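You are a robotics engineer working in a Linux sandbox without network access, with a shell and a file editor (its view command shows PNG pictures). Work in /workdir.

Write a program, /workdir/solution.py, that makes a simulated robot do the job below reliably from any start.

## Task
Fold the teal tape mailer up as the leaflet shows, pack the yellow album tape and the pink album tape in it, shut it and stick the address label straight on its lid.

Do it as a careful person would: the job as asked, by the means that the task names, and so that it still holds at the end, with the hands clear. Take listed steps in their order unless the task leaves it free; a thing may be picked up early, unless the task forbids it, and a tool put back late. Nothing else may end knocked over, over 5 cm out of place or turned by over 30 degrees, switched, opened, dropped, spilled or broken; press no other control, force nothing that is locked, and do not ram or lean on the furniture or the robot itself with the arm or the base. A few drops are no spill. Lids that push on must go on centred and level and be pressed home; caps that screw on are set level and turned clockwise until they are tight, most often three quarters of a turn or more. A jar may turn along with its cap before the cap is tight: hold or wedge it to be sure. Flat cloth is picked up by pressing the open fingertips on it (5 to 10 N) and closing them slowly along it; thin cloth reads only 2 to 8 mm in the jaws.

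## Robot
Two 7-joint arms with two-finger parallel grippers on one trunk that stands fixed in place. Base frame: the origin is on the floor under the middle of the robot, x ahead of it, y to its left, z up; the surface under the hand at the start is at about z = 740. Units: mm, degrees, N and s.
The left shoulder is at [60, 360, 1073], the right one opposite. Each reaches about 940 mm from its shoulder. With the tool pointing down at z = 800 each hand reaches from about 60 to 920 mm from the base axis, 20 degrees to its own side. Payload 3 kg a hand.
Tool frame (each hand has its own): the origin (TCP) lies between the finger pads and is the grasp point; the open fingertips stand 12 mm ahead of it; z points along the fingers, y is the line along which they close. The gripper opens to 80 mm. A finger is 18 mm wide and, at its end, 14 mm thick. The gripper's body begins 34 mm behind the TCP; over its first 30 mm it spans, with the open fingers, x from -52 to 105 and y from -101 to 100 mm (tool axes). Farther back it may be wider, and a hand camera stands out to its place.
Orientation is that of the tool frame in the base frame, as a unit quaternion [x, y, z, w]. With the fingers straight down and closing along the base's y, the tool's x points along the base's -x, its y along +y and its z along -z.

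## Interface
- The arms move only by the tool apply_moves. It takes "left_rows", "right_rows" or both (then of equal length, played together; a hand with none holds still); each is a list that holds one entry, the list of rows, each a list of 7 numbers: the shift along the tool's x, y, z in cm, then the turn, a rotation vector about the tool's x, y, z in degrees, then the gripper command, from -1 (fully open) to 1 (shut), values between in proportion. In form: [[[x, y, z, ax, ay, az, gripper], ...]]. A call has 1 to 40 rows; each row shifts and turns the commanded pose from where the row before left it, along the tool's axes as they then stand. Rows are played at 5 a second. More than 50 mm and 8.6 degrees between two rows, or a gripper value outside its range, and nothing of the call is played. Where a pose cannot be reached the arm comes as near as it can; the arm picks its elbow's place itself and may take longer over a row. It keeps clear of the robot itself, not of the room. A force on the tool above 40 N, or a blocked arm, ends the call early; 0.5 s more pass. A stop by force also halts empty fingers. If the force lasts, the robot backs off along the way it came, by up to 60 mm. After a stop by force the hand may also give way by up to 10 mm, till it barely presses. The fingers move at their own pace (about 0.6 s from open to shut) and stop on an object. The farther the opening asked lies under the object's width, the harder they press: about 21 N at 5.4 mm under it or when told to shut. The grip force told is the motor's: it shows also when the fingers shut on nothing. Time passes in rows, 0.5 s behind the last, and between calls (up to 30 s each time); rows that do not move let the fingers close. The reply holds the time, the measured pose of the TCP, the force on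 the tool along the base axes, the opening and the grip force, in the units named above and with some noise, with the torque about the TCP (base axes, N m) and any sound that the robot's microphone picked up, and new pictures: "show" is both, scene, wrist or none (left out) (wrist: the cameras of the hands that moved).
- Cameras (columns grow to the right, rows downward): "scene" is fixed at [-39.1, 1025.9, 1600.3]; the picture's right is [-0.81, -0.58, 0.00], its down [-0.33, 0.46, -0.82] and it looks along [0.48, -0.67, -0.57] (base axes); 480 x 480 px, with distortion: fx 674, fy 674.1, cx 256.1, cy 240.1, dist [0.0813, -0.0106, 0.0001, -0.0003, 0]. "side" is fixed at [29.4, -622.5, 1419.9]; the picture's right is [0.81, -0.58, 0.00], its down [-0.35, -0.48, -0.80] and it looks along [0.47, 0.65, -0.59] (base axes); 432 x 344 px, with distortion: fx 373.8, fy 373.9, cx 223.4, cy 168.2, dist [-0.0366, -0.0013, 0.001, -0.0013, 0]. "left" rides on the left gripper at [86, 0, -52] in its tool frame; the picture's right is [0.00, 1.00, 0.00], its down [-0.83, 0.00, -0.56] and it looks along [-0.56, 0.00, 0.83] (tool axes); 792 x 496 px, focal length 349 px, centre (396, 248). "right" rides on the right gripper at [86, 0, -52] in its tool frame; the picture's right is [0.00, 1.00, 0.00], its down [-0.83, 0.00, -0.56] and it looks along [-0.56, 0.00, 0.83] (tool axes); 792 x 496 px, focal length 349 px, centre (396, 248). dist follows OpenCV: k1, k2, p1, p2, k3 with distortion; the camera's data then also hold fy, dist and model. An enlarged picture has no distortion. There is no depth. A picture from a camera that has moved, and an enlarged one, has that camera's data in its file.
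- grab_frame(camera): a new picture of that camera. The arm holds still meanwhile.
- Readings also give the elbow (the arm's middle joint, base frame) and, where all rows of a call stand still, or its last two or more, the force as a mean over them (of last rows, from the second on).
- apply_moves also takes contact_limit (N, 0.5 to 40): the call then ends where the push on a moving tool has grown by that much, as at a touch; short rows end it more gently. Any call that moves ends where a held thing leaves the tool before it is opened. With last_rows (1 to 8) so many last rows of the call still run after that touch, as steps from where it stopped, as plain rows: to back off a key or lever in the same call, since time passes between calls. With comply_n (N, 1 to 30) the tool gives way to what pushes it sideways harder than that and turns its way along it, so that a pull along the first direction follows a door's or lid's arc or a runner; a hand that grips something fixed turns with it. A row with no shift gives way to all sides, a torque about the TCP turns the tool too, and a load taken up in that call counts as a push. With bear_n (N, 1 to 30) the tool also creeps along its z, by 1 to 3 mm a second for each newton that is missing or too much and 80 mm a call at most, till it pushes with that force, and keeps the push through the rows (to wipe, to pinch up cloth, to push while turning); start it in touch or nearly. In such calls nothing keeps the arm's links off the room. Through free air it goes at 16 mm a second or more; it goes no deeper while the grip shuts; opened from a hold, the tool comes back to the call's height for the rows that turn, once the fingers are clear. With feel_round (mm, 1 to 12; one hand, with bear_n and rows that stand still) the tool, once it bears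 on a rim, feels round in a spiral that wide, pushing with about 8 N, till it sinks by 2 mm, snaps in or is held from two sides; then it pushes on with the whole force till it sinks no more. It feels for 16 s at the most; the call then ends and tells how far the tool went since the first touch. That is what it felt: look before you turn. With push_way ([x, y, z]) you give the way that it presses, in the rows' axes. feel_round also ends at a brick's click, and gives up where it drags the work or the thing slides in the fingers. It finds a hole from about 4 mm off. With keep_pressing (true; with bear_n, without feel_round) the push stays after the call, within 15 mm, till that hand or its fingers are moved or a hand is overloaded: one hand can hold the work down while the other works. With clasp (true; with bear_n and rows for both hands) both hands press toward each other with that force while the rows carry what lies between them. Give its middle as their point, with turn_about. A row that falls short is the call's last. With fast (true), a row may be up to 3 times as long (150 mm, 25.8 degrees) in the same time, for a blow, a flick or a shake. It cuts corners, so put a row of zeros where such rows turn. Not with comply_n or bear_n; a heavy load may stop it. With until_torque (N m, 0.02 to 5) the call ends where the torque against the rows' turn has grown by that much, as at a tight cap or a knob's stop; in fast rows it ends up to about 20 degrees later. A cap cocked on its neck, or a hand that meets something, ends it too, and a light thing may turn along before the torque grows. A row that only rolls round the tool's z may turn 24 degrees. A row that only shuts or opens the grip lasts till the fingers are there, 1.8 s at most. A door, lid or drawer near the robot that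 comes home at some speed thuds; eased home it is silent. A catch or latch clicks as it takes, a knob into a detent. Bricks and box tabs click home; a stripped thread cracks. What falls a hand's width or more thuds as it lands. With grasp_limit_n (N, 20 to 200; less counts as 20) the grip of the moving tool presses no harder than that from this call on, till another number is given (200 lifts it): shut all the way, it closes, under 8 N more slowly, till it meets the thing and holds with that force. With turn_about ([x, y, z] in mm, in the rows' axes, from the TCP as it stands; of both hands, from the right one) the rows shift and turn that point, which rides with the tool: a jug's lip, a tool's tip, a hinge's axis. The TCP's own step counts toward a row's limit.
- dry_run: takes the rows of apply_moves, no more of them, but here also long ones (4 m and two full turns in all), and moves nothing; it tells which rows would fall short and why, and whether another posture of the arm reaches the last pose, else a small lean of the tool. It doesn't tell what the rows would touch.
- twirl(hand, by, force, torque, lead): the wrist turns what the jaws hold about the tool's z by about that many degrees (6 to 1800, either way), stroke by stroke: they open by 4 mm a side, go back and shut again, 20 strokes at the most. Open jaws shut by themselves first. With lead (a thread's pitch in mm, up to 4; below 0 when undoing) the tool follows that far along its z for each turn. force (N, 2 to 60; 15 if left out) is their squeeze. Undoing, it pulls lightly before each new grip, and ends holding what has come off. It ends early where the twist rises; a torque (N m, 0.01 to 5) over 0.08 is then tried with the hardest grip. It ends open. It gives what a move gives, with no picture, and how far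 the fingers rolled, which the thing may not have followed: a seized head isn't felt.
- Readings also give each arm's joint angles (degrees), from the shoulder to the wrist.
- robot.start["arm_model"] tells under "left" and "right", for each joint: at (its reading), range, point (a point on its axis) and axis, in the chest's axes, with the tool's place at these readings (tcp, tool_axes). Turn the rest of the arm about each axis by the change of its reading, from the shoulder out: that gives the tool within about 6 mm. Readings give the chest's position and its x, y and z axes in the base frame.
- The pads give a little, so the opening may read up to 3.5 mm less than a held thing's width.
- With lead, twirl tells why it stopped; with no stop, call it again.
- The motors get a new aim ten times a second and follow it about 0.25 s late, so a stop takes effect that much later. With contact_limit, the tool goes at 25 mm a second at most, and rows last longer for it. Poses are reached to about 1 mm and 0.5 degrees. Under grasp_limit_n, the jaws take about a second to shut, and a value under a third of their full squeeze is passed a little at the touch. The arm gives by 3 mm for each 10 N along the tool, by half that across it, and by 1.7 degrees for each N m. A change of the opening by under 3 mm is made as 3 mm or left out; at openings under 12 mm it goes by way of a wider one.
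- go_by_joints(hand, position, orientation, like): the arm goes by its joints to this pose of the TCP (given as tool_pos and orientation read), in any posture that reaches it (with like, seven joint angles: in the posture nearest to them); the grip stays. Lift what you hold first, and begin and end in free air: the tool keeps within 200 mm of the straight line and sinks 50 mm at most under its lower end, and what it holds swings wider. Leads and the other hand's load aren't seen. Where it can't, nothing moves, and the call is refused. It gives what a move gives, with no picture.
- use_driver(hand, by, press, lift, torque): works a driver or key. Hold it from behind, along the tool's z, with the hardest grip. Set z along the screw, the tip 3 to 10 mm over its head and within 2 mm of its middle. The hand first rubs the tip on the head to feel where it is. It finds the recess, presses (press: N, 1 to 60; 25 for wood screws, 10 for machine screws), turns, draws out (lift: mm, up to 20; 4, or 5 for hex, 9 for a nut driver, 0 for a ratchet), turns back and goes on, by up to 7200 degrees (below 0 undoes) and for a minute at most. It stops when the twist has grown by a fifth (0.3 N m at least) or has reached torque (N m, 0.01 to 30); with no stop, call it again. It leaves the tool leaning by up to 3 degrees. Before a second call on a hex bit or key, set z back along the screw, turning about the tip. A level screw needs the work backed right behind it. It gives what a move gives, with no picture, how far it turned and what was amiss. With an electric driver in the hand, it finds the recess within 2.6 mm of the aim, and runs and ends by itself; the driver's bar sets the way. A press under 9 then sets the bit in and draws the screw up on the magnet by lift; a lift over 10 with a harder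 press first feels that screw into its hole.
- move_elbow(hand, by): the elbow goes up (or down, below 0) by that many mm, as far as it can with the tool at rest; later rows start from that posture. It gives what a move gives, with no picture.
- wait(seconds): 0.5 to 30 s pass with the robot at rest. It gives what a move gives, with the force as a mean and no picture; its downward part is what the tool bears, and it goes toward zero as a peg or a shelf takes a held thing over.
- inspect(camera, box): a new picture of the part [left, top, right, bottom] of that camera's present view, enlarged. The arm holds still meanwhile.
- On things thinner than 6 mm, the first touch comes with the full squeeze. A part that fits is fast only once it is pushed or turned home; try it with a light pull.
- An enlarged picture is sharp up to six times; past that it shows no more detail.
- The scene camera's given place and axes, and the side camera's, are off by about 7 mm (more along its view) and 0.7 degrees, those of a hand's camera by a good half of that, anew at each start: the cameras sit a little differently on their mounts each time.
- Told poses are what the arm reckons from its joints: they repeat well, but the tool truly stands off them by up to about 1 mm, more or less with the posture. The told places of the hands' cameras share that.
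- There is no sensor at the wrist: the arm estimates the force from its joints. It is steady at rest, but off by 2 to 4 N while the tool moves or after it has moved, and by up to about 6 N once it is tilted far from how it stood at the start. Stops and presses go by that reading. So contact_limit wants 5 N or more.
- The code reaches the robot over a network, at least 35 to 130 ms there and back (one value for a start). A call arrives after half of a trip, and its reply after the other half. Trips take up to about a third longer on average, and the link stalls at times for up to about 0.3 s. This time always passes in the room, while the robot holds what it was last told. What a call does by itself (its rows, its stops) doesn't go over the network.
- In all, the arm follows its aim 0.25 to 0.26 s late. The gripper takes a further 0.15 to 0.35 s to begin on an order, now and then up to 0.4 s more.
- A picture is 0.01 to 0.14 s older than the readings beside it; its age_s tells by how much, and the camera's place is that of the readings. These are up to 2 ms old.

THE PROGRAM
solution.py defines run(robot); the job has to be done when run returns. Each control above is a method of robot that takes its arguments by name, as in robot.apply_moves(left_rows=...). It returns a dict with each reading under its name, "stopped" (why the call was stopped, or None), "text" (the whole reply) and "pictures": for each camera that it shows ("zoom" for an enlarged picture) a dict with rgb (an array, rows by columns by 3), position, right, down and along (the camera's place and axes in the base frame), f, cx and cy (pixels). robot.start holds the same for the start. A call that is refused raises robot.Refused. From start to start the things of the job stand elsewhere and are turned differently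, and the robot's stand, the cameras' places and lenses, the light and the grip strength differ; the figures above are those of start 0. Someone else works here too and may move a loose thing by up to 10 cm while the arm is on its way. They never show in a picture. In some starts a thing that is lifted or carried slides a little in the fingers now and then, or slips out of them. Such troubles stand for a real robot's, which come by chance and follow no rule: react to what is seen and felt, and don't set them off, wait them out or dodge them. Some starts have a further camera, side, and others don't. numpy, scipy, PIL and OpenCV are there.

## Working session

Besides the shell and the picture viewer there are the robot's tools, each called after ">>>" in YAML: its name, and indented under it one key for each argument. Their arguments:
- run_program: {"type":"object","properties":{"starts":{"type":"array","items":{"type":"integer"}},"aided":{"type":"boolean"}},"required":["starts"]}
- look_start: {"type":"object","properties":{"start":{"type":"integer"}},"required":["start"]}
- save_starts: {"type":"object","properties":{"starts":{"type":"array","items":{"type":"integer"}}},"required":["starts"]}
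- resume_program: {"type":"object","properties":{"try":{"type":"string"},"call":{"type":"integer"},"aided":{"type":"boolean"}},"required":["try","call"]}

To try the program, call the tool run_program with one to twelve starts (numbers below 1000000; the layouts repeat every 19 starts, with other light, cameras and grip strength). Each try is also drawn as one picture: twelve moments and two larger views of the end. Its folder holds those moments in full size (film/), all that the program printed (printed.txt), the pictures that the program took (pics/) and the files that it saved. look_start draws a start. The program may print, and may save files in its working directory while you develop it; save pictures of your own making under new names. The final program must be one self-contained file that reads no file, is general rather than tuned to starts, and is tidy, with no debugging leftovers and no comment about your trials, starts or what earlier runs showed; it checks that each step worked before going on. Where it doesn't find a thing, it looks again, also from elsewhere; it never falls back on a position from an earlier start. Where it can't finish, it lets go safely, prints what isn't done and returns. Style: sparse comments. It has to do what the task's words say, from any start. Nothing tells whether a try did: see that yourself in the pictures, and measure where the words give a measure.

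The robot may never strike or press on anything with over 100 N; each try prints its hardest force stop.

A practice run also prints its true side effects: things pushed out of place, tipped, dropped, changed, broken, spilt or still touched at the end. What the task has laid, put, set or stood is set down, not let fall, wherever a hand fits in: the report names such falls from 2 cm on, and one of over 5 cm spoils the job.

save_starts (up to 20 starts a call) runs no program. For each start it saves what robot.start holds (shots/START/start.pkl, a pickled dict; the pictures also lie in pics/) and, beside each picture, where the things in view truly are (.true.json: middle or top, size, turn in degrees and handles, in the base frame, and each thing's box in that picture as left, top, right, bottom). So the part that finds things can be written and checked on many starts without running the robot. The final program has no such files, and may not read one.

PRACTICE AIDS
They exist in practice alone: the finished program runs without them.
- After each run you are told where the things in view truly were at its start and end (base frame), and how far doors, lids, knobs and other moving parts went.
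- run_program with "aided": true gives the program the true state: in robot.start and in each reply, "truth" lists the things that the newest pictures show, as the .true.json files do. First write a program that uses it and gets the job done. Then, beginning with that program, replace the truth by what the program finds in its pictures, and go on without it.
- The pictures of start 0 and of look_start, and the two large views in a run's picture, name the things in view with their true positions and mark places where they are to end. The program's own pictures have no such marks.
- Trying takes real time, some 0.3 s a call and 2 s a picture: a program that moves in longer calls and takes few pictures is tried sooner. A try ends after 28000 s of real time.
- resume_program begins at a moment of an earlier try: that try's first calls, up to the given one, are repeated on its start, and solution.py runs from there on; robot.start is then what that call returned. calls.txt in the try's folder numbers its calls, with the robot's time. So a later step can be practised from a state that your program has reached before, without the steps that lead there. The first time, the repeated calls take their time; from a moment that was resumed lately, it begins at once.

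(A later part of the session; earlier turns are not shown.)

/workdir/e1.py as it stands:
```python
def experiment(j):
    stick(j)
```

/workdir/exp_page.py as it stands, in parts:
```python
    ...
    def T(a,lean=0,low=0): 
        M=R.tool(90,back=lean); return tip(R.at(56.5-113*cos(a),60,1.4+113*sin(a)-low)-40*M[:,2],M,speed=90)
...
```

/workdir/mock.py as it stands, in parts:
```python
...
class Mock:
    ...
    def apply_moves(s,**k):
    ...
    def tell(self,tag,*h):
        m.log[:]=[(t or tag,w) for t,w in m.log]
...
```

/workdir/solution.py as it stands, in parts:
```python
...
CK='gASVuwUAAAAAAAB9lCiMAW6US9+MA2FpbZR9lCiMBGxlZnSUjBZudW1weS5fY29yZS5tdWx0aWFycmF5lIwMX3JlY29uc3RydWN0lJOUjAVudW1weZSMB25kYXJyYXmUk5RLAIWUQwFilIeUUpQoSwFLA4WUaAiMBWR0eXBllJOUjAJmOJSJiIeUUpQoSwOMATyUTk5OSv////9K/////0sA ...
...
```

View /workdir/v/lay.png

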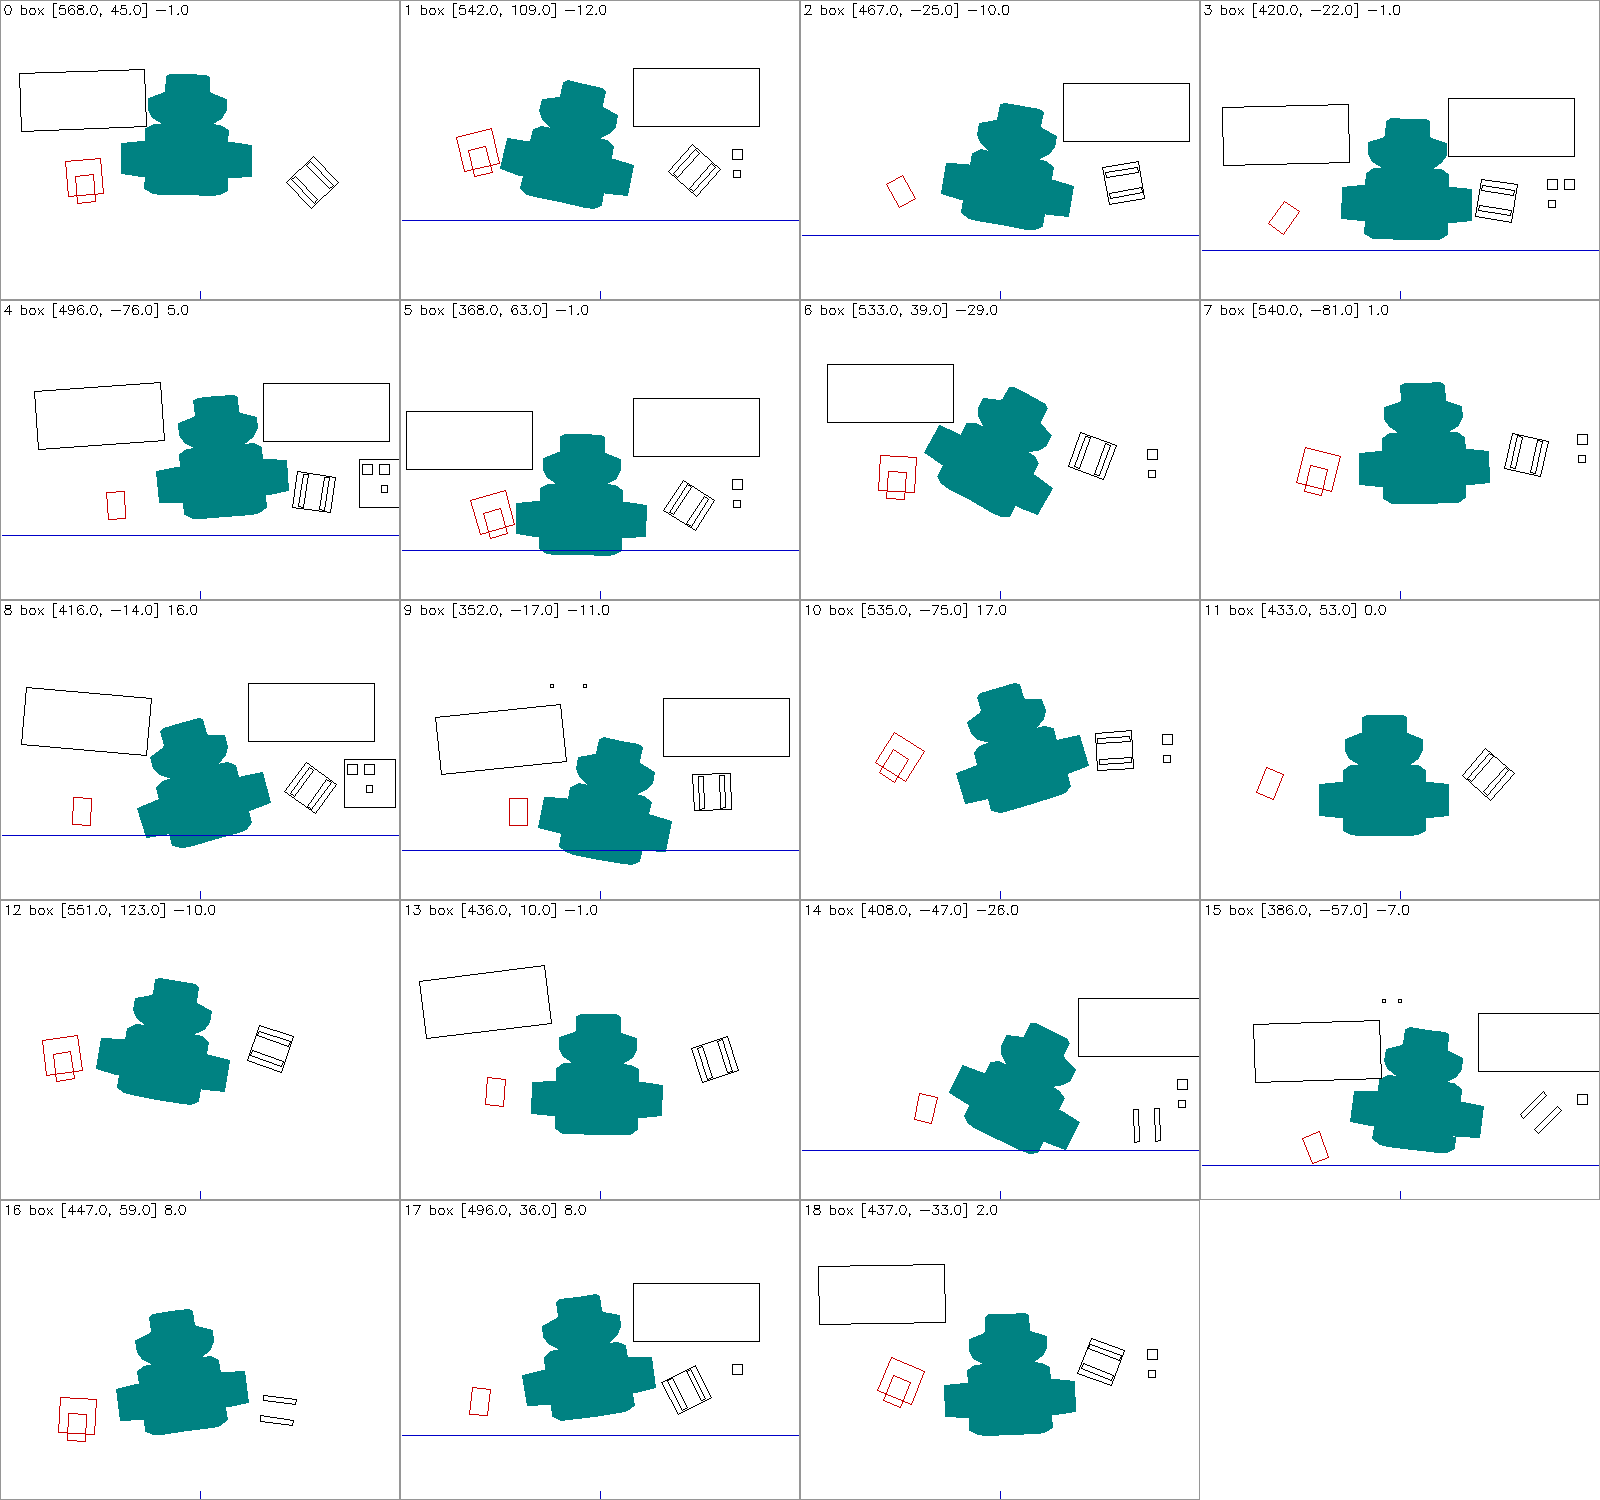

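```bash
cd /workdir && mkdir -p old && cp main.py dev.py mock.py geo.py mk.py old/ && mv s?.py t?.py an22* exp_page.py exp_s1.py e1.py lib0.py old/ 
cat > p_base.py <<'EOF'
import numpy as np
import cv2
from scipy.optimize import least_squares
from scipy.spatial.transform import Rotation

X, Y, Z = np.eye(3)
DOWN = np.diag([-1.0, 1.0, -1.0])
SIDE = {'left': 1, 'right': -1}
OTHER = {'left': 'right', 'right': 'left'}
TABLE = 740.0
ELBOW_OUT = [-35, 69, 72, 132, -85, 63]


def vec(*v):
    return np.array(v, float)


def rot(axis, deg):
    return Rotation.from_rotvec(np.asarray(axis, float) * np.radians(deg)).as_matrix()


def sin(deg):
    return np.sin(np.radians(deg))


def cos(deg):
    return np.cos(np.radians(deg))


class Failed(Exception):
    pass


def to(p=None, M=None, w=None, speed=220, rest=0):
    """A waypoint: place and axes of the tool, opening, mm/s, and rows of rest after it."""
    return p, M, w, speed, rest


def tip(p, M, w=None, speed=220, rest=0):
    """The waypoint that puts the point midway between the fingertips at p."""
    return to(p - 12 * M[:, 2], M, w, speed, rest)


def jaws(w, rest=0):
    return to(w=w, rest=rest)


def across(M, way):
    """The closing direction of the jaws, signed to agree with way."""
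    return M[:, 1] * np.sign(M[:, 1] @ way)


def poke(p, push, M, **how):
    """The waypoint at which the side of the shut fingers touches p, pushing along push."""
    return tip(p - push * (9 * abs(M[:, 0] @ push) + 14 * abs(M[:, 1] @ push)), M, 0, **how)


class Frame:
    """A level frame: u points away from the robot, v to the left (to the right if side is -1)."""

    def __init__(self, origin, yaw, side=1):
        self.origin, self.yaw, self.side = np.array(origin, float), yaw, side
        self.axes = rot(Z, yaw) * [1, side, 1]

    def of(self, hand):
        return Frame(self.origin, self.yaw, SIDE[hand])

    def at(self, u, v, z):
        return self.origin + self.axes @ vec(u, v, z)

    def dir(self, u, v, z):
        return self.axes @ vec(u, v, z)

    def local(self, p):
        return (np.asarray(p, float) - self.origin) @ self.axes

    def tool(self, camera, back=0.0, out=0.0):
        """Fingers down with the camera turned from the front towards +v, the hand leaning towards +u and +v."""
        lean = rot(Y, back) @ rot(X, -self.side * out)
        return rot(Z, self.yaw) @ lean @ rot(Z, -self.side * camera) @ DOWN

    def tip(self, u, v, z, M, w=None, **how):
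        return tip(self.at(u, v, z), M, w, **how)

    def press(self, u, v, z, M, w, depth):
        """Waypoints that set the fingertips gently on a surface at height z and press depth mm into it."""
        return [self.tip(u, v, z + 9, M, w, rest=1), self.tip(u, v, z - min(2, depth), M, speed=14),
                self.tip(u, v, z - depth, M, speed=25)]


class Arms:
    def __init__(self, robot):
        self.robot, self.last, self.heard = robot, robot.start, ''
        self.aim = {h: self.pose(h) for h in SIDE}
        self.gap = {h: float(np.clip(robot.start[h + '_width'], 0, 80)) for h in SIDE}

    def pose(self, hand):
        return (np.array(self.last[hand + '_tool_pos'], float),
                Rotation.from_quat(self.last[hand + '_orientation']).as_matrix())

    def fingertips(self, hand):
        p, M = self.pose(hand)
        return p + 12 * M[:, 2]

    def width(self, hand):
        return self.last[hand + '_width']

    def force(self, hand):
        return np.array(self.last.get(hand + '_mean force', self.last[hand + '_force']), float)

    def rows(self, hand, way):
        (p, M), gap, rows = self.aim[hand], self.gap[hand], []
        for q, N, w, speed, rest in way:
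            q, N, gap = p if q is None else q, M if N is None else N, gap if w is None else w
            turn = Rotation.from_matrix(M.T @ N).as_rotvec(degrees=True)
            n = max(1, int(np.ceil(max(np.linalg.norm(q - p) * 5 / speed, np.linalg.norm(turn) / 8.4) - 1e-6)))
            for _ in range(n):
                rows.append([*(M.T @ (q - p) / n / 10), *(turn / n), 1 - gap / 40])
                M = M @ rot(turn, 1 / n)
            rows += [[0] * 6 + [1 - gap / 40]] * rest
            p = q
        self.aim[hand], self.gap[hand] = (p, M), gap
        return [[float(v) for v in row] for row in rows]

    def go(self, ways, **options):
        """Plays waypoints for one or both hands. Returns False if a touch ended the move early."""
        rows = {h: self.rows(h, way) for h, way in ways.items()}
        n = max(map(len, rows.values()))
        for r in rows.values():
            r += [[0.0] * 6 + r[-1][6:]] * (n - len(r))
        for i in range(0, n, 40):
            self.last = self.robot.apply_moves(**{h + '_rows': [r[i:i + 40]] for h, r in rows.items()}, **options)
            self.heard += ''.join(t for t in self.last['text'].split('\n') if t.startswith('heard'))
            short = [t for t in self.last['text'].split('\n') if 'out of reach' in t]
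            if self.last['stopped'] or short:
                for h in SIDE if self.last['stopped'] else rows:
                    self.aim[h] = self.pose(h)
                if short or 'contact_limit' not in options:
                    raise Failed(self.last['stopped'] or short[0])
                return False
        return True

    def wait(self, seconds):
        self.last = self.robot.wait(seconds=seconds)

    def elbow_out(self, hand, waypoint, camera):
        """Goes to a waypoint in the posture that keeps the forearm out of the other arm's way."""
        p, M = waypoint[:2]
        self.last = self.robot.go_by_joints(hand=hand, position=p.tolist(), like=ELBOW_OUT + [93 - camera],
                                            orientation=Rotation.from_matrix(M).as_quat().tolist())
        self.aim[hand] = p, M


EOF
cat > p_job.py <<'EOF'
class Pinch:
    """A grip on the front wall, up mm above its crease and v mm from its middle."""

    def __init__(self, frame, up, v, out=0):
        self.frame, self.up, self.v, self.out = frame, up, v, out

    def at(self, tilt=0, lean=0, dz=0, inward=0, **how):
        """The floor is tipped up about its back crease by tilt; the wall leans from the vertical by lean."""
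        f, r = self.frame, 113 - inward
        crease = f.at(56.5 - r * cos(tilt), self.v, 1.4 + r * sin(tilt))
        return tip(crease + (self.up + dz) * f.dir(sin(lean), 0, cos(lean)), f.tool(90, lean, self.out), **how)


class Job:
    def __init__(self, robot):
        self.robot, self.arms = robot, Arms(robot)
        self.go, self.wait = self.arms.go, self.arms.wait
        self.box = self.pinch = None

    def park(self, hand, *first):
        f = self.box.of(hand)
        return [*first, f.tip(-30, 230, 230, f.tool(40))]

    # ---- front and back wall

    def take_front_wall(self, A, B):
        """A holds the blank down while B lifts its front edge and takes it between the jaws."""
        a, b = self.box.of(A), self.box.of(B)
        MA, MB, ahead = a.tool(0, 30), b.tool(90), b.dir(1, 0, 0)

        def edge(t, r, v):
            return b.at(56.5 - r * cos(t), v, r * sin(t))

        def shove(t, lean, speed):
            M = b.tool(90, lean)
            return tip(edge(t, 170.5 - t / 20, 25) - 14 * across(M, ahead), M, speed=speed)

        def pad(p, lean, w, deep=0, **how):
            M = b.tool(90, lean)
            return tip(p + across(M, ahead) * w / 2 + deep * M[:, 2], M, w, **how)

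        self.go({A: [a.tip(100, 22, 40, MA, 80)] + a.press(100, 22, 7.3, MA, 80, 8),
                 B: [b.tip(-140, 25, 120, b.tool(60), 0), b.tip(-140, 25, 30, MB)]})
        self.tell('hold', A)  #D
        self.go({B: b.press(-136, 25, 0, MB, 0, 1) + [b.tip(-128, 25, -0.5, MB, speed=12)]})
        self.tell('push', B)  #D
        self.go({B: [shove(3, 0, 12), shove(10, 0, 40), shove(20, -6, 60), shove(30, -12, 60)]})
        self.tell('shove', B)  #D
        self.wait(2)
        self.go({B: [b.tip(-140, 25, 60, b.tool(90, -12), speed=100), pad(b.at(-132, 60, 45), -15, 44),
                     pad(b.at(-130, 60, 7), -15, 44, speed=80)]})
        self.tell('hop', B)  #D
        top = edge(40, 172, 60)
        self.go({B: [pad(b.at(-114, 60, 7), -15, 44, speed=30)]
                 + [pad(edge(t, 172, 60), lean, 44, 10, speed=60) for t, lean in ((12, -18), (22, -24), (32, -30), (40, -35))]})
        self.tell('scoop', B)  #D
        self.go({B: [pad(top, -35, 40, 24, speed=40), pad(top, -35, 20, 24), pad(edge(40, 171, 60), -35, 0, 24, speed=15, rest=3)]})
        self.tell('pinch', A, B)  #D
        self.expect_grip(B, 1.5, 5, 'the front wall')
        pinch = Pinch(b, 40, 60)
        self.go({B: [pinch.at(t, lean, speed=80) for t, lean in ((22, -25), (12, -12), (6, 0))]})
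        self.go({B: [pinch.at(dz=-15, speed=12)]}, contact_limit=6)
        pinch.up = b.local(self.arms.fingertips(B))[2] - 0.4
        if 'MOCK' in globals(): pinch.up = 33  #D
        self.tell('stood', A, B)  #D
        self.go({A: [a.tip(105, 22, 40, MA), a.tip(60, 140, 150, a.tool(30))], B: [pinch.at(dz=2)]})
        self.pinch = pinch

    def expect_grip(self, hand, least, most, what):
        if 'MOCK' in globals(): return  #D
        if not least <= self.arms.width(hand) <= most:
            raise Failed(f'{what} is not in the {hand} hand')

    def slide(self, B, site):
        self.box = site
        self.pinch.frame = site.of(B)
        self.go({B: [self.pinch.at(dz=2, speed=90), self.pinch.at()]})
        self.tell('slid', B)  #D

    def crease_back_wall(self, A, B):
        """Turns the floor over like a page while A holds the lid down, so that the back wall stays up after."""
        a, pinch = self.box.of(A), self.pinch
        M = a.tool(20, 15)
        self.go({A: [a.tip(150, 60, 120, M, 50), a.tip(240, 35, 50, M)] + a.press(240, 35, 7.3, M, 50, 7)})
        self.tell('lid', A)  #D
        self.go({B: [pinch.at(t, lean, speed=90) for t, lean in
                     ((10, 0), (25, 0), (40, 0), (55, -5), (70, -10), (85, -18), (100, -22))]
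                 + [pinch.at(100, -22, inward=5, speed=20)]})
        self.tell('T100', B)  #D
        self.go({A: [a.tip(245, 40, 40, M), a.tip(235, 50, 290, M), a.tip(150, 200, 290, M), a.tip(0, 280, 280, a.tool(45))]})
        self.tell('off', B)  #D
        self.go({B: [pinch.at(t, lean, inward=d, speed=90) for t, lean, d in
                     ((105, -13, 4), (112, -5, 3), (118, 2, 4), (125, 10, 3), (131, 14, 4), (138, 22, 3))]})
        self.tell('T138', B)  #D
        self.wait(5)
        self.go({B: [pinch.at(t, lean, speed=120) for t, lean in
                     ((120, 0), (100, -20), (80, -30), (60, -30), (40, -22), (20, -10), (4, 0))] + [pinch.at(speed=15)]})
        self.tell('turned', B)  #D

    def hand_over(self, hand, up, v, out, then_lean):
        """The free hand takes the front wall and the other one lets go of it."""
        other = OTHER[hand]
        f, g = self.box.of(hand), self.box.of(other)
        self.pinch = pinch = Pinch(f, up, v, out)
        self.go({hand: [f.tip(-56.5, v + 28, 105, f.tool(90, 0, out), 24), pinch.at(dz=45),
                        pinch.at(lean=-3, speed=80), jaws(0, rest=3)]})
        self.tell('take', hand, other)  #D
        self.expect_grip(hand, 1.5, 5, 'the front wall')
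        p, M = self.arms.aim[other]
        self.go({other: [jaws(17, rest=1), to(p - 65 * M[:, 2]), g.tip(-70, 130, 120, g.tool(0, 0, 20), 0)],
                 hand: [to(rest=3), pinch.at(lean=then_lean, dz=-1)]})
        self.tell('handed', hand)  #D

    # ---- ears and side walls

    def push_ear(self, f, end, angle, M, r=30, wall=90):
        """The waypoint that holds an ear of the front (end 1) or back wall (end -1) folded in by angle."""
        up, inward, side = f.dir(-end * cos(wall), 0, sin(wall)), f.dir(end * sin(wall), 0, cos(wall)), f.dir(0, 1, 0)
        along, push = side * cos(angle) + inward * sin(angle), inward * cos(angle) - side * sin(angle)
        return poke(f.at(-end * 56.5, 84, 1.4) + 38 * up + r * along - 1.4 * push, push, M, speed=70)

    def fold_back_ear(self, hand):
        f = self.box.of(hand)
        M, N = f.tool(0, 0, 20), f.tool(50, -15, 35)

        def outer(u, v, z, w=80, **how):
            return tip(f.at(u, v, z) - (w / 2 + 7) * across(N, f.dir(1, 1, 0)), N, w, **how)

        self.go({hand: [outer(30, 140, 120), outer(55, 145, 62), outer(100, 146, 56), outer(100, 130, 32, speed=100)]})
        self.tell('be', hand)  #D
        self.go({hand: [outer(72, 130, 32, speed=70), outer(52, 127, 32, speed=70), outer(36, 120, 33, 70, speed=70),
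                        outer(26, 110, 34, 60, speed=70)]})
        self.tell('be1', hand)  #D
        self.go({hand: [outer(26, 130, 45, 60), outer(22, 145, 85, 60), f.tip(35, 155, 85, f.tool(0, -10, 20), 0),
                        f.tip(44, 150, 42, f.tool(0, -10, 20))]
                 + [self.push_ear(f, -1, angle, f.tool(0, lean, 20), wall=wall)
                    for angle, lean, wall in ((45, -12, 80), (90, -12, 82), (140, -10, 78))]})
        self.tell('be140', hand)  #D
        self.wait(3)
        self.go({hand: [f.tip(10, 85, 45, M), f.tip(0, 110, 90, M)]})
        self.tell('bef', hand)  #D

    def fold_front_ear(self, hand, most):
        f = self.box.of(hand)
        M = f.tool(0, 0, 20)
        self.go({hand: [f.tip(-85, 130, 110, M, 0), f.tip(-80, 119, 40, M)]
                 + [self.push_ear(f, 1, angle, M, 35) for angle in (10, 45, 90)] + [self.push_ear(f, 1, most, M)]})
        self.tell('fe', hand)  #D
        self.wait(3)
        self.go({hand: [f.tip(-15, 85, 45, M), f.tip(0, 110, 90, M)]})
        self.tell('fef', hand)  #D

    def raise_side(self, hand, sag):
        """The other hand tips the box back so that a finger gets under the side flap and can fold it up."""
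        f, other, pinch, tilt = self.box.of(hand), OTHER[hand], self.pinch, 35
        normal = f.dir(sin(tilt), 0, cos(tilt))
        start = f.at(56.5 - 108.5 * cos(tilt), 88, 1.4 + 108.5 * sin(tilt))

        def under(angle, out, deep=18, **how):
            M = f.tool(10, -25, out)
            p = start + 112 * (f.dir(0, cos(angle), 0) + sin(angle) * normal)
            push = f.dir(0, -sin(angle), 0) + cos(angle) * normal
            push -= M[:, 2] * (push @ M[:, 2])
            push /= np.linalg.norm(push)
            return poke(p + deep * M[:, 2] - 2 * push, push, M, **how)

        self.go({hand: [f.tip(-90, 200, 90, f.tool(10, -25), 0)],
                 other: [pinch.at(t, t - sag, speed=70) for t in (0, tilt / 2, tilt)]})
        self.tell('tilt', hand, other)  #D
        self.go({hand: [under(-5, 0, -15), under(-4, 0, speed=80)] + [under(angle, out, speed=70) for angle, out in
                        ((10, 0), (25, 5), (45, 15), (65, 20), (80, 20), (92, 20), (100, 20))]})
        self.tell('l100', hand)  #D
        self.wait(2)
        self.go({hand: [under(70, 20), under(45, 15), under(40, 15, -20)]})
        self.go({hand: [f.tip(-60, 205, 110, f.tool(0, 0, 10))],
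                 other: [pinch.at(t, t - sag, dz=-2 * (t == 0), speed=70) for t in (tilt / 2, 3, 0)]})
        self.tell('flat', hand, other)  #D

    def square_walls(self, hand):
        """Stands the back wall upright; the holding hand then rests on its ear and keeps it so."""
        f, other = self.box.of(hand), OTHER[hand]
        M = f.tool(0)

        def behind(angle, r=203, **how):
            return f.tip(65.5 + r * cos(angle), 30, 1.4 + r * sin(angle), M, 0, **how)

        self.go({hand: [f.tip(0, 120, 260, M, 0), behind(65, 275), behind(50, 240), behind(50)]
                 + [behind(angle, speed=150) for angle in (60, 70, 80, 90)] + [behind(97, speed=100)],
                 other: [self.pinch.at(lean=-8, speed=50)]})
        self.tell('u97', hand, other)  #D
        self.go({other: [self.pinch.at(lean=lean, speed=10, rest=2) for lean in (0, 4, 7)]})
        self.tell('lean7', other)  #D
        self.go({hand: [behind(85), behind(80, 260), f.tip(0, 150, 260, M), f.tip(0, 200, 150, f.tool(0, 0, 10))]})
        self.tell('square', other)  #D

    def roll_side(self, hand):
        """Rolls the side flap over the ears and down inside, and presses its tabs into the floor."""
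        f = self.box.of(hand)

        def inner(v, z, w, out=0, **how):
            M = f.tool(0, 0, out)
            return tip(f.at(0, v, z) + (w / 2 + 7) * across(M, f.dir(0, 1, 0)), M, w, **how)

        def astride(v, z, out=0, w=None, speed=10, rest=0):
            return f.tip(0, v, z, f.tool(0, 0, out), w, speed=speed, rest=rest)

        self.go({hand: [inner(205, 100, 0, 10), inner(195, 68, 0, 10), inner(160, 88, 0, 10, speed=100),
                        inner(125, 96, 0, 10, speed=80), inner(100, 96, 36, 10, speed=60)]})
        self.tell('r90', hand)  #D
        for v, z, w, out in ((77, 96, 36, 10), (63, 85, 36, 10), (52, 68, 36, 8), (47, 47, 39, 4), (52, 39, 33, 2), (57, 33, 27, 0)):
            self.go({hand: [inner(v, z, w, out, speed=40)]})
            self.tell(f'v{v}', hand)  #D
        self.go({hand: [astride(83, 25, w=16, speed=20), jaws(0, rest=4)], OTHER[hand]: [to(rest=3), self.pinch.at(dz=-1, speed=10)]})
        self.tell('sq', hand, OTHER[hand])  #D
        self.arms.heard = ''
        if self.arms.width(hand) > 11:
            self.go({hand: [astride(81, 23, rest=8), astride(82, 23, 3, rest=1), astride(83, 23, 6, rest=1),
                            astride(85, 23, rest=3)]})
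            self.tell('shear', hand)  #D
        self.expect_grip(hand, 7, 12, 'the double wall')
        self.go({hand: [jaws(14), astride(85, 21, speed=30), jaws(0, rest=3), astride(85, 15, rest=3)]})
        self.tell('press', hand)  #D
        self.go({hand: [jaws(20), astride(85, 10, rest=4)]})
        self.tell('home', hand)  #D
        self.go({hand: [astride(85, 90, speed=80)]})
        self.tell('rolled', hand)  #D

    def erect(self):
        A = self.holder
        B = OTHER[A]
        self.take_front_wall(A, B)
        self.slide(B, self.site)
        self.mark('slid')  #D
        self.crease_back_wall(A, B)
        self.mark('turned')  #D
        self.sides()

    def sides(self):
        A = self.holder
        B = OTHER[A]
        self.fold_back_ear(A)
        self.hand_over(A, 23, 69, 22, -10)
        self.mark('handed')  #D
        self.fold_back_ear(B)
        self.fold_front_ear(B, 150)
        self.raise_side(B, 25)
        self.mark('raised')  #D
        self.square_walls(B)
        self.roll_side(B)
        self.mark('first')  #D
        self.hand_over(B, 40, 56, 25, -3)
        self.fold_front_ear(A, 155)
        self.raise_side(A, 6)
        self.go({B: [self.pinch.at(lean=-1, dz=-2, speed=20)]})
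        self.mark('raised2')  #D
        self.roll_side(A)
        p, M = self.arms.aim[B]
        self.go({A: self.park(A), B: self.park(B, jaws(17, rest=1), to(p - 65 * M[:, 2]))})
        self.tell('tray')  #D
        self.mark('tray')  #D

    # ---- tapes

    def pack(self, tape, floor, foot, lean):
        """Takes a standing tape by its faces and lays it in the box, lowering its foot first."""
        hand = 'right'
        f, b = Frame(tape.origin, 0, -1), self.box.of(hand)
        M, N = f.tool((tape.yaw + 180) % 180), b.tool(90, -lean)

        def over(d, low=0, **how):
            return b.tip(foot + (8.5 + low) * cos(lean) - (56 + d) * sin(lean), 0,
                         floor + (8.5 + low) * sin(lean) + (56 + d) * cos(lean), N, **how)

        self.go({hand: [f.tip(0, 0, 170, M, 45), f.tip(0, 0, 95, M), f.tip(0, 0, 64, M, speed=80), jaws(0, rest=4)]})
        self.tell('tape', hand)  #D
        self.expect_grip(hand, 13, 19, 'the tape')
        self.go({hand: [f.tip(0, 0, 110, M, speed=80), f.tip(0, 0, 210, M), over(150), over(15, speed=150),
                        over(1, speed=30, rest=1)]})
        self.tell('in', hand)  #D
        self.go({hand: [jaws(26), over(1, 3, speed=20, rest=2), over(25, 3, speed=25), over(130)]})
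        self.tell('out', hand)  #D

    # ---- wings, tuck flap and lid

    def steady(self, hand):
        f = self.box.of(hand)
        M = f.tool(0, -22)
        self.go({hand: [f.tip(-70, 130, 160, M, 30), f.tip(-52, 84.7, 85, M), f.tip(-34, 84.7, 40, M, speed=80), jaws(0, rest=3)]})
        self.tell('steady', hand)  #D
        self.expect_grip(hand, 7, 12, 'the side wall')

    def unsteady(self, hand):
        f = self.box.of(hand)
        M = f.tool(0, -22)
        self.go({hand: [jaws(26, rest=1), f.tip(-54, 84.7, 90, M), f.tip(-70, 150, 160, M)]})

    def fold_wing(self, hand):
        f = self.box.of(hand)
        M, clear = f.tool(90, 0, 60), f.tip(0, 200, 220, f.tool(70, 0, 20), 50)

        def front(u, v, **how):
            return f.tip(u + 25, v, 126, M, 50, **how)

        self.go({hand: [clear, front(70, 175), front(84, 150), front(82, 116, speed=100)]
                 + [front(u, v, speed=60) for u, v in ((70, 116), (52, 116), (36, 106), (26, 86), (26, 70), (30, 58))]})
        self.tell('wing', hand)  #D
        self.go({hand: [jaws(30), jaws(14), jaws(8, rest=3)]})
        self.tell('wsq', hand)  #D
        self.wait(3)
        self.go({hand: [jaws(50, rest=1), front(30, 100, speed=80), front(20, 170), clear]})
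        self.tell('woff', hand)  #D

    def crease_tuck(self, hand):
        f = self.box.of(hand)

        def palm(u, z, **how):
            return f.tip(u, 30, z - 46, f.tool(90), 80, **how)

        def held(angle, w=None, **how):
            return f.tip(56.5 - 18 * sin(angle), 30, 172 + 18 * cos(angle), f.tool(90, -angle), w, **how)

        self.go({hand: [palm(-20, 300), palm(54, 300), held(0, speed=120), jaws(0, rest=4)]})
        self.tell('tuck', hand)  #D
        self.expect_grip(hand, 1.5, 5, 'the tuck flap')
        self.go({hand: [held(angle, speed=60) for angle in (20, 40, 58)] + [to(rest=7), held(35), held(25, 40), jaws(80, rest=1),
                                                                           palm(52, 232, speed=100)]})
        self.tell('bent', hand)  #D
        self.go({hand: [palm(u, z, speed=25) for u, z in ((50, 222), (38, 213), (27, 199), (20, 176))]})
        self.tell('palm', hand)  #D
        self.wait(2)
        self.go({hand: [palm(18, 280, speed=120)]})
        self.tell('creased', hand)  #D

    def shut_lid(self, hand):
        """One open finger brings the lid down while the other keeps the tuck flap bent until it is inside."""
        f, other = self.box.of(hand), OTHER[hand]
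        g = self.box.of(other)
        N = g.tool(90, 0, 43)

        def skewed(gap, lean):
            return f.tool(102.7 - np.degrees(np.arccos(gap / 82)), lean)

        def cage(lid, tuck, gap, up=0, **how):
            t, lean = lid + tuck, 30 - lid
            p = f.at(56.5 - 110 * sin(lid) - 31 * sin(t) + 1.4 * cos(t), 28, 62 + up + 110 * cos(lid) + 31 * cos(t) + 1.4 * sin(t))
            return tip(p + gap / 2 * f.dir(cos(lean), 0, -sin(lean)), skewed(gap, lean), 80, **how)

        def on_lid(lid, lean, gap, deep=0):
            p = f.at(56.5 - 82 * sin(lid) + 1.4 * cos(lid), 28, 62 + 82 * cos(lid) + 1.4 * sin(lid) - deep)
            return tip(p - gap / 2 * f.dir(cos(lean), 0, -sin(lean)), skewed(gap, lean), 80, speed=40)

        self.go({other: [g.tip(-20, 170, 170, g.tool(70, 0, 30), 80), g.tip(0, 110, 110, N)] + g.press(0, 90, 64.3, N, 80, 10)})
        self.tell('lean', other)  #D
        self.go({hand: [cage(0, 35, 52, up=35), cage(0, 35, 52, speed=80)] + [cage(*c, speed=60) for c in (
            (0, 50, 52), (0, 70, 52), (0, 85, 46), (8, 90, 38), (16, 92, 35), (24, 94, 35), (32, 96, 35), (40, 99, 35), (48, 106, 35))]})
        self.tell('c48', hand)  #D
        self.go({hand: [cage(lid, 111, 36, speed=60) for lid in (55, 62, 68)]})
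        self.tell('c68', hand)  #D
        self.go({hand: [on_lid(*c) for c in ((70, -22, 42), (74, -10, 48), (82, 0, 52), (90, 4, 52), (90, 4, 52, 4), (90, 4, 52, 8))]})
        self.tell('shut', hand)  #D
        self.wait(4)
        self.go({hand: self.park(hand, on_lid(90, 4, 52, -30), f.tip(-10, 60, 170, f.tool(50))),
                 other: self.park(other, g.tip(0, 110, 100, N, speed=60), g.tip(-20, 170, 200, g.tool(70, 0, 20)))})
        self.tell('closed')  #D

    def close(self):
        self.go({'right': self.park('right')})
        self.steady('left')
        self.fold_wing('right')
        self.unsteady('left')
        self.steady('right')
        self.fold_wing('left')
        self.mark('wings')  #D
        self.crease_tuck('left')
        self.unsteady('right')
        self.mark('tuck')  #D
        self.shut_lid('left')
        self.mark('closed')  #D

    # ---- label

    def peel_label(self, f):
        hand, M = 'left', f.tool(90, -45)
        start = f.at(-31, 0, 75)
        self.go({hand: [f.tip(-70, 0, 170, f.tool(70, -20), 30), tip(start - 50 * M[:, 2], M), tip(start, M, speed=60, rest=1)]})
        self.tell('lab', hand)  #D
        self.go({hand: [f.tip(-29, 0, 80, M, 15), f.tip(-26.3, 0, 86.3, M, 0, speed=20, rest=4)]})
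        self.tell('labpinch', hand)  #D
        self.go({hand: [f.tip(u, 0, z, M, speed=40) for u, z in ((-22, 105), (-14, 125), (-10, 150))] + [f.tip(-10, 0, 185, M)]})
        self.tell('peeled', hand)  #D

    def stick_label(self):
        hand, other = 'left', 'right'
        f = Frame(self.box.at(-1, -18.5, 61.5), self.box.yaw)
        g = f.of(other)
        M, N, flat = f.tool(90, -45), g.tool(170, 38), g.tool(170)
        self.go({hand: [f.tip(-5, 0, 110, M), f.tip(-5, 0, 66, M, speed=80, rest=1)],
                 other: [g.tip(90, 120, 150, g.tool(130, 20), 0), g.tip(110, 40, 100, N)]})
        self.go({hand: [f.tip(u, 0, z, M, speed=30, rest=1) for u, z in ((-6, 59), (-11, 51), (-17.5, 32), (-26.3, 11.5))]})
        self.tell('laid', hand)  #D
        self.go({other: [g.tip(55, 0, 45, N)] + g.press(17, 0, 5.5, N, 0, 5)})
        self.tell('labhold', other)  #D
        self.go({hand: [f.tip(-19.3, 0, 19, M, 20, speed=14, rest=1), f.tip(-34.3, 0, 19, M, speed=20, rest=1),
                        f.tip(-60, 0, 30, M, speed=40), f.tip(-100, 160, 140, f.tool(70, -20))]})
        self.tell('away', hand)  #D
        way = [g.tip(17, 0, 25, N)]
        for u in (30, 0, -30):
            way += g.press(u, 0, 0, flat, 0, 4) + [to(rest=2), g.tip(u, 0, 12, flat, speed=60)]
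        self.go({other: way + [g.tip(0, 0, 100, flat)]})
        self.tell('stuck', other)  #D


EOF
sed -i 's/g.tool(170, 38), g.tool(170)/g.tool(170, back=38), g.tool(170)/' p_job.py
cat > dev.py <<'EOF'
# ---- dev shim
import pickle, base64
class Counted:
    def __init__(s, r, n=0):
        s.r=r; s.n=n; s.start=r.start; s.Refused=r.Refused; s.truth=r.start.get('truth',[]); s.known={t['name']:t for t in s.truth}
    def __getattr__(s, k):
        f=getattr(s.r,k)
        def g(**kw):
            o=f(**kw); s.n+=1
            if isinstance(o,dict) and o.get('truth'): s.truth=o['truth']; s.known.update({t['name']:t for t in s.truth})
            return o
        return g
ABBR={'front wall':'fw','back wall':'bw','lid':'lid','tuck flap':'tuck'}
def _tr(self):
    o=[]; head=[]
    for t in self.robot.truth:
        n=t['name'].replace('teal tape mailer','').strip()
        if 'now' in t:
            v=t['now']; k=ABBR.get(n) or ''.join(w[0] for w in n.split())
            if abs(v)>=1.5 and (abs(v-90)>=1.5 or k in('lid','tuck','llw','rlw') or k not in self.done90): o.append(f"{k}={v:.0f}")
            if abs(v-90)<1.5: self.done90.add(k)
            else: self.done90.discard(k)
        elif n=='' and self.box is not None:
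            c=self.box.local(t['centre']); head=[f"box({c[0]:.0f},{c[1]:.0f},{c[2]:.0f}) y{t['yaw']+90-self.box.yaw:.0f} t{t['tilt']}"]
        elif ('album' in n or n=='address label') and self.box is not None and 'centre' in t:
            c=self.box.local(t['centre'])
            if np.hypot(c[0],c[1])<150: o.append(f"~{n[0].upper()}({c[0]:.0f},{c[1]:.0f},{c[2]:.0f})y{t['yaw']-self.box.yaw:.0f}t{t['tilt']}")
    return ' '.join(head+sorted(o))
def _tell(self,tag,*hands):
    if not hasattr(self,'done90'): self.done90=set()
    a=self.arms; r=a.last; f=self.box or Frame((0,0,740),0); o=[]
    for h in hands:
        p,M=a.pose(h); q=f.local(p+M@vec(0,0,12)); F=f.axes.T@a.force(h)
        o.append(f"{h[0].upper()}({q[0]:.0f},{q[1]:.0f},{q[2]:.1f}) F({F[0]:.0f},{F[1]:.0f},{F[2]:.0f}) w{a.width(h)}")
    snd=[l for l in r['text'].split('\n') if any(k in l for k in('sound','click','thud'))]
    print(f"{tag} #{self.robot.n} t{r['clock']:.0f}",*o,_tr(self),*snd)
def _true(self,name): return self.robot.known.get(name)
def _tframe(self,name,add=90):
    t=_true(self,name); return Frame((*t['centre'][:2],740),t['yaw']+add)
def _mark(self,name):
    import cloudless
def _enc(v):
    if type(v).__module__ in('builtins','numpy'):
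        return {k:_enc(x) for k,x in v.items()} if type(v) is dict else [_enc(x) for x in v] if type(v) is list else v
    return {'__cls':type(v).__name__,'d':{k:_enc(x) for k,x in v.__dict__.items() if k not in('robot','arms')}}
def _dec(v,j):
    if type(v) is dict and '__cls' in v:
        o=object.__new__(globals()[v['__cls']]); o.__dict__.update({k:_dec(x,j) for k,x in v['d'].items()})
        if v['__cls']=='Eyes': o.robot=j.robot
        return o
    return {k:_dec(x,j) for k,x in v.items()} if type(v) is dict else [_dec(x,j) for x in v] if type(v) is list else v
def _mark(self,name):
    st={k:_enc(v) for k,v in self.__dict__.items() if k not in('robot','arms','go','wait')}
    pickle.dump(dict(n=self.robot.n,aim=self.arms.aim,gap=self.arms.gap,st=st,known=self.robot.known),open(f'ck_{name}.pkl','wb'))
    print(f'[ck {name} #{self.robot.n}]')
def _snap(self,*cams):
    for c in cams: self.robot.grab_frame(camera=c)
Job.tell=_tell; Job.true=_true; Job.tframe=_tframe; Job.mark=_mark; Job.snap=_snap
def begin(robot):
    ck=pickle.loads(base64.b64decode(CK)) if CK else None
    robot.start.setdefault('pictures',{})
    j=Job(Counted(robot,ck['n'] if ck else 0))
    if ck:
        j.arms.aim,j.arms.gap=ck['aim'],ck['gap']; j.robot.known={**ck['known'],**j.robot.known}
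        for k,v in ck['st'].items(): setattr(j,k,_dec(v,j))
    return j
def run(robot):
    j=begin(robot)
    try: experiment(j)
    except Failed as e:
        print('FAILED',e); j.tell('fail','left','right')
EOF
cat > mk.py <<'EOF'
import sys,base64,glob,pickle,os
def source(exp='exp.py',ck=''):
    return ''.join(open(f).read() for f in('p_base.py','p_eyes.py','p_job.py','dev.py') if os.path.exists(f))+f'CK={ck!r}\n'+open(exp).read()
if __name__=='__main__':
    ck=''
    if len(sys.argv)>2:
        d=glob.glob(f'runs/{int(sys.argv[1]):03d}_*')[0]; raw=open(f'{d}/ck_{sys.argv[2]}.pkl','rb').read(); ck=base64.b64encode(raw).decode()
        print('resume',d[5:],pickle.loads(raw)['n'])
    s=source(ck=ck); compile(s,'s','exec'); open('solution.py','w').write(s)
EOF
rm main.py
cat > exp.py <<'EOF'
def experiment(j):
    base=Frame((0,0,TABLE),0)
    def shot(tag):
        for h in SIDE: j.robot.grab_frame(camera=h)
        print(tag,j.arms.last['clock'],[[round(x) for x in j.arms.last[h+'_joint angles']] for h in SIDE])
    j.go({h:[base.of(h).tip(400,220,310,base.of(h).tool(0,20),80)] for h in SIDE}); shot('p1')
    for h in SIDE:
        f=base.of(h); j.arms.elbow_out(h,f.tip(400,220,310,f.tool(0,20)),0)
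    j.go({h:[base.of(h).tip(470,140,290,base.of(h).tool(110,0,0),80)] for h in SIDE}); shot('p2')
    pickle.dump(j.robot.known,open('known.pkl','wb'))
EOF
python3 mk.py
```

```text
(no output)
```

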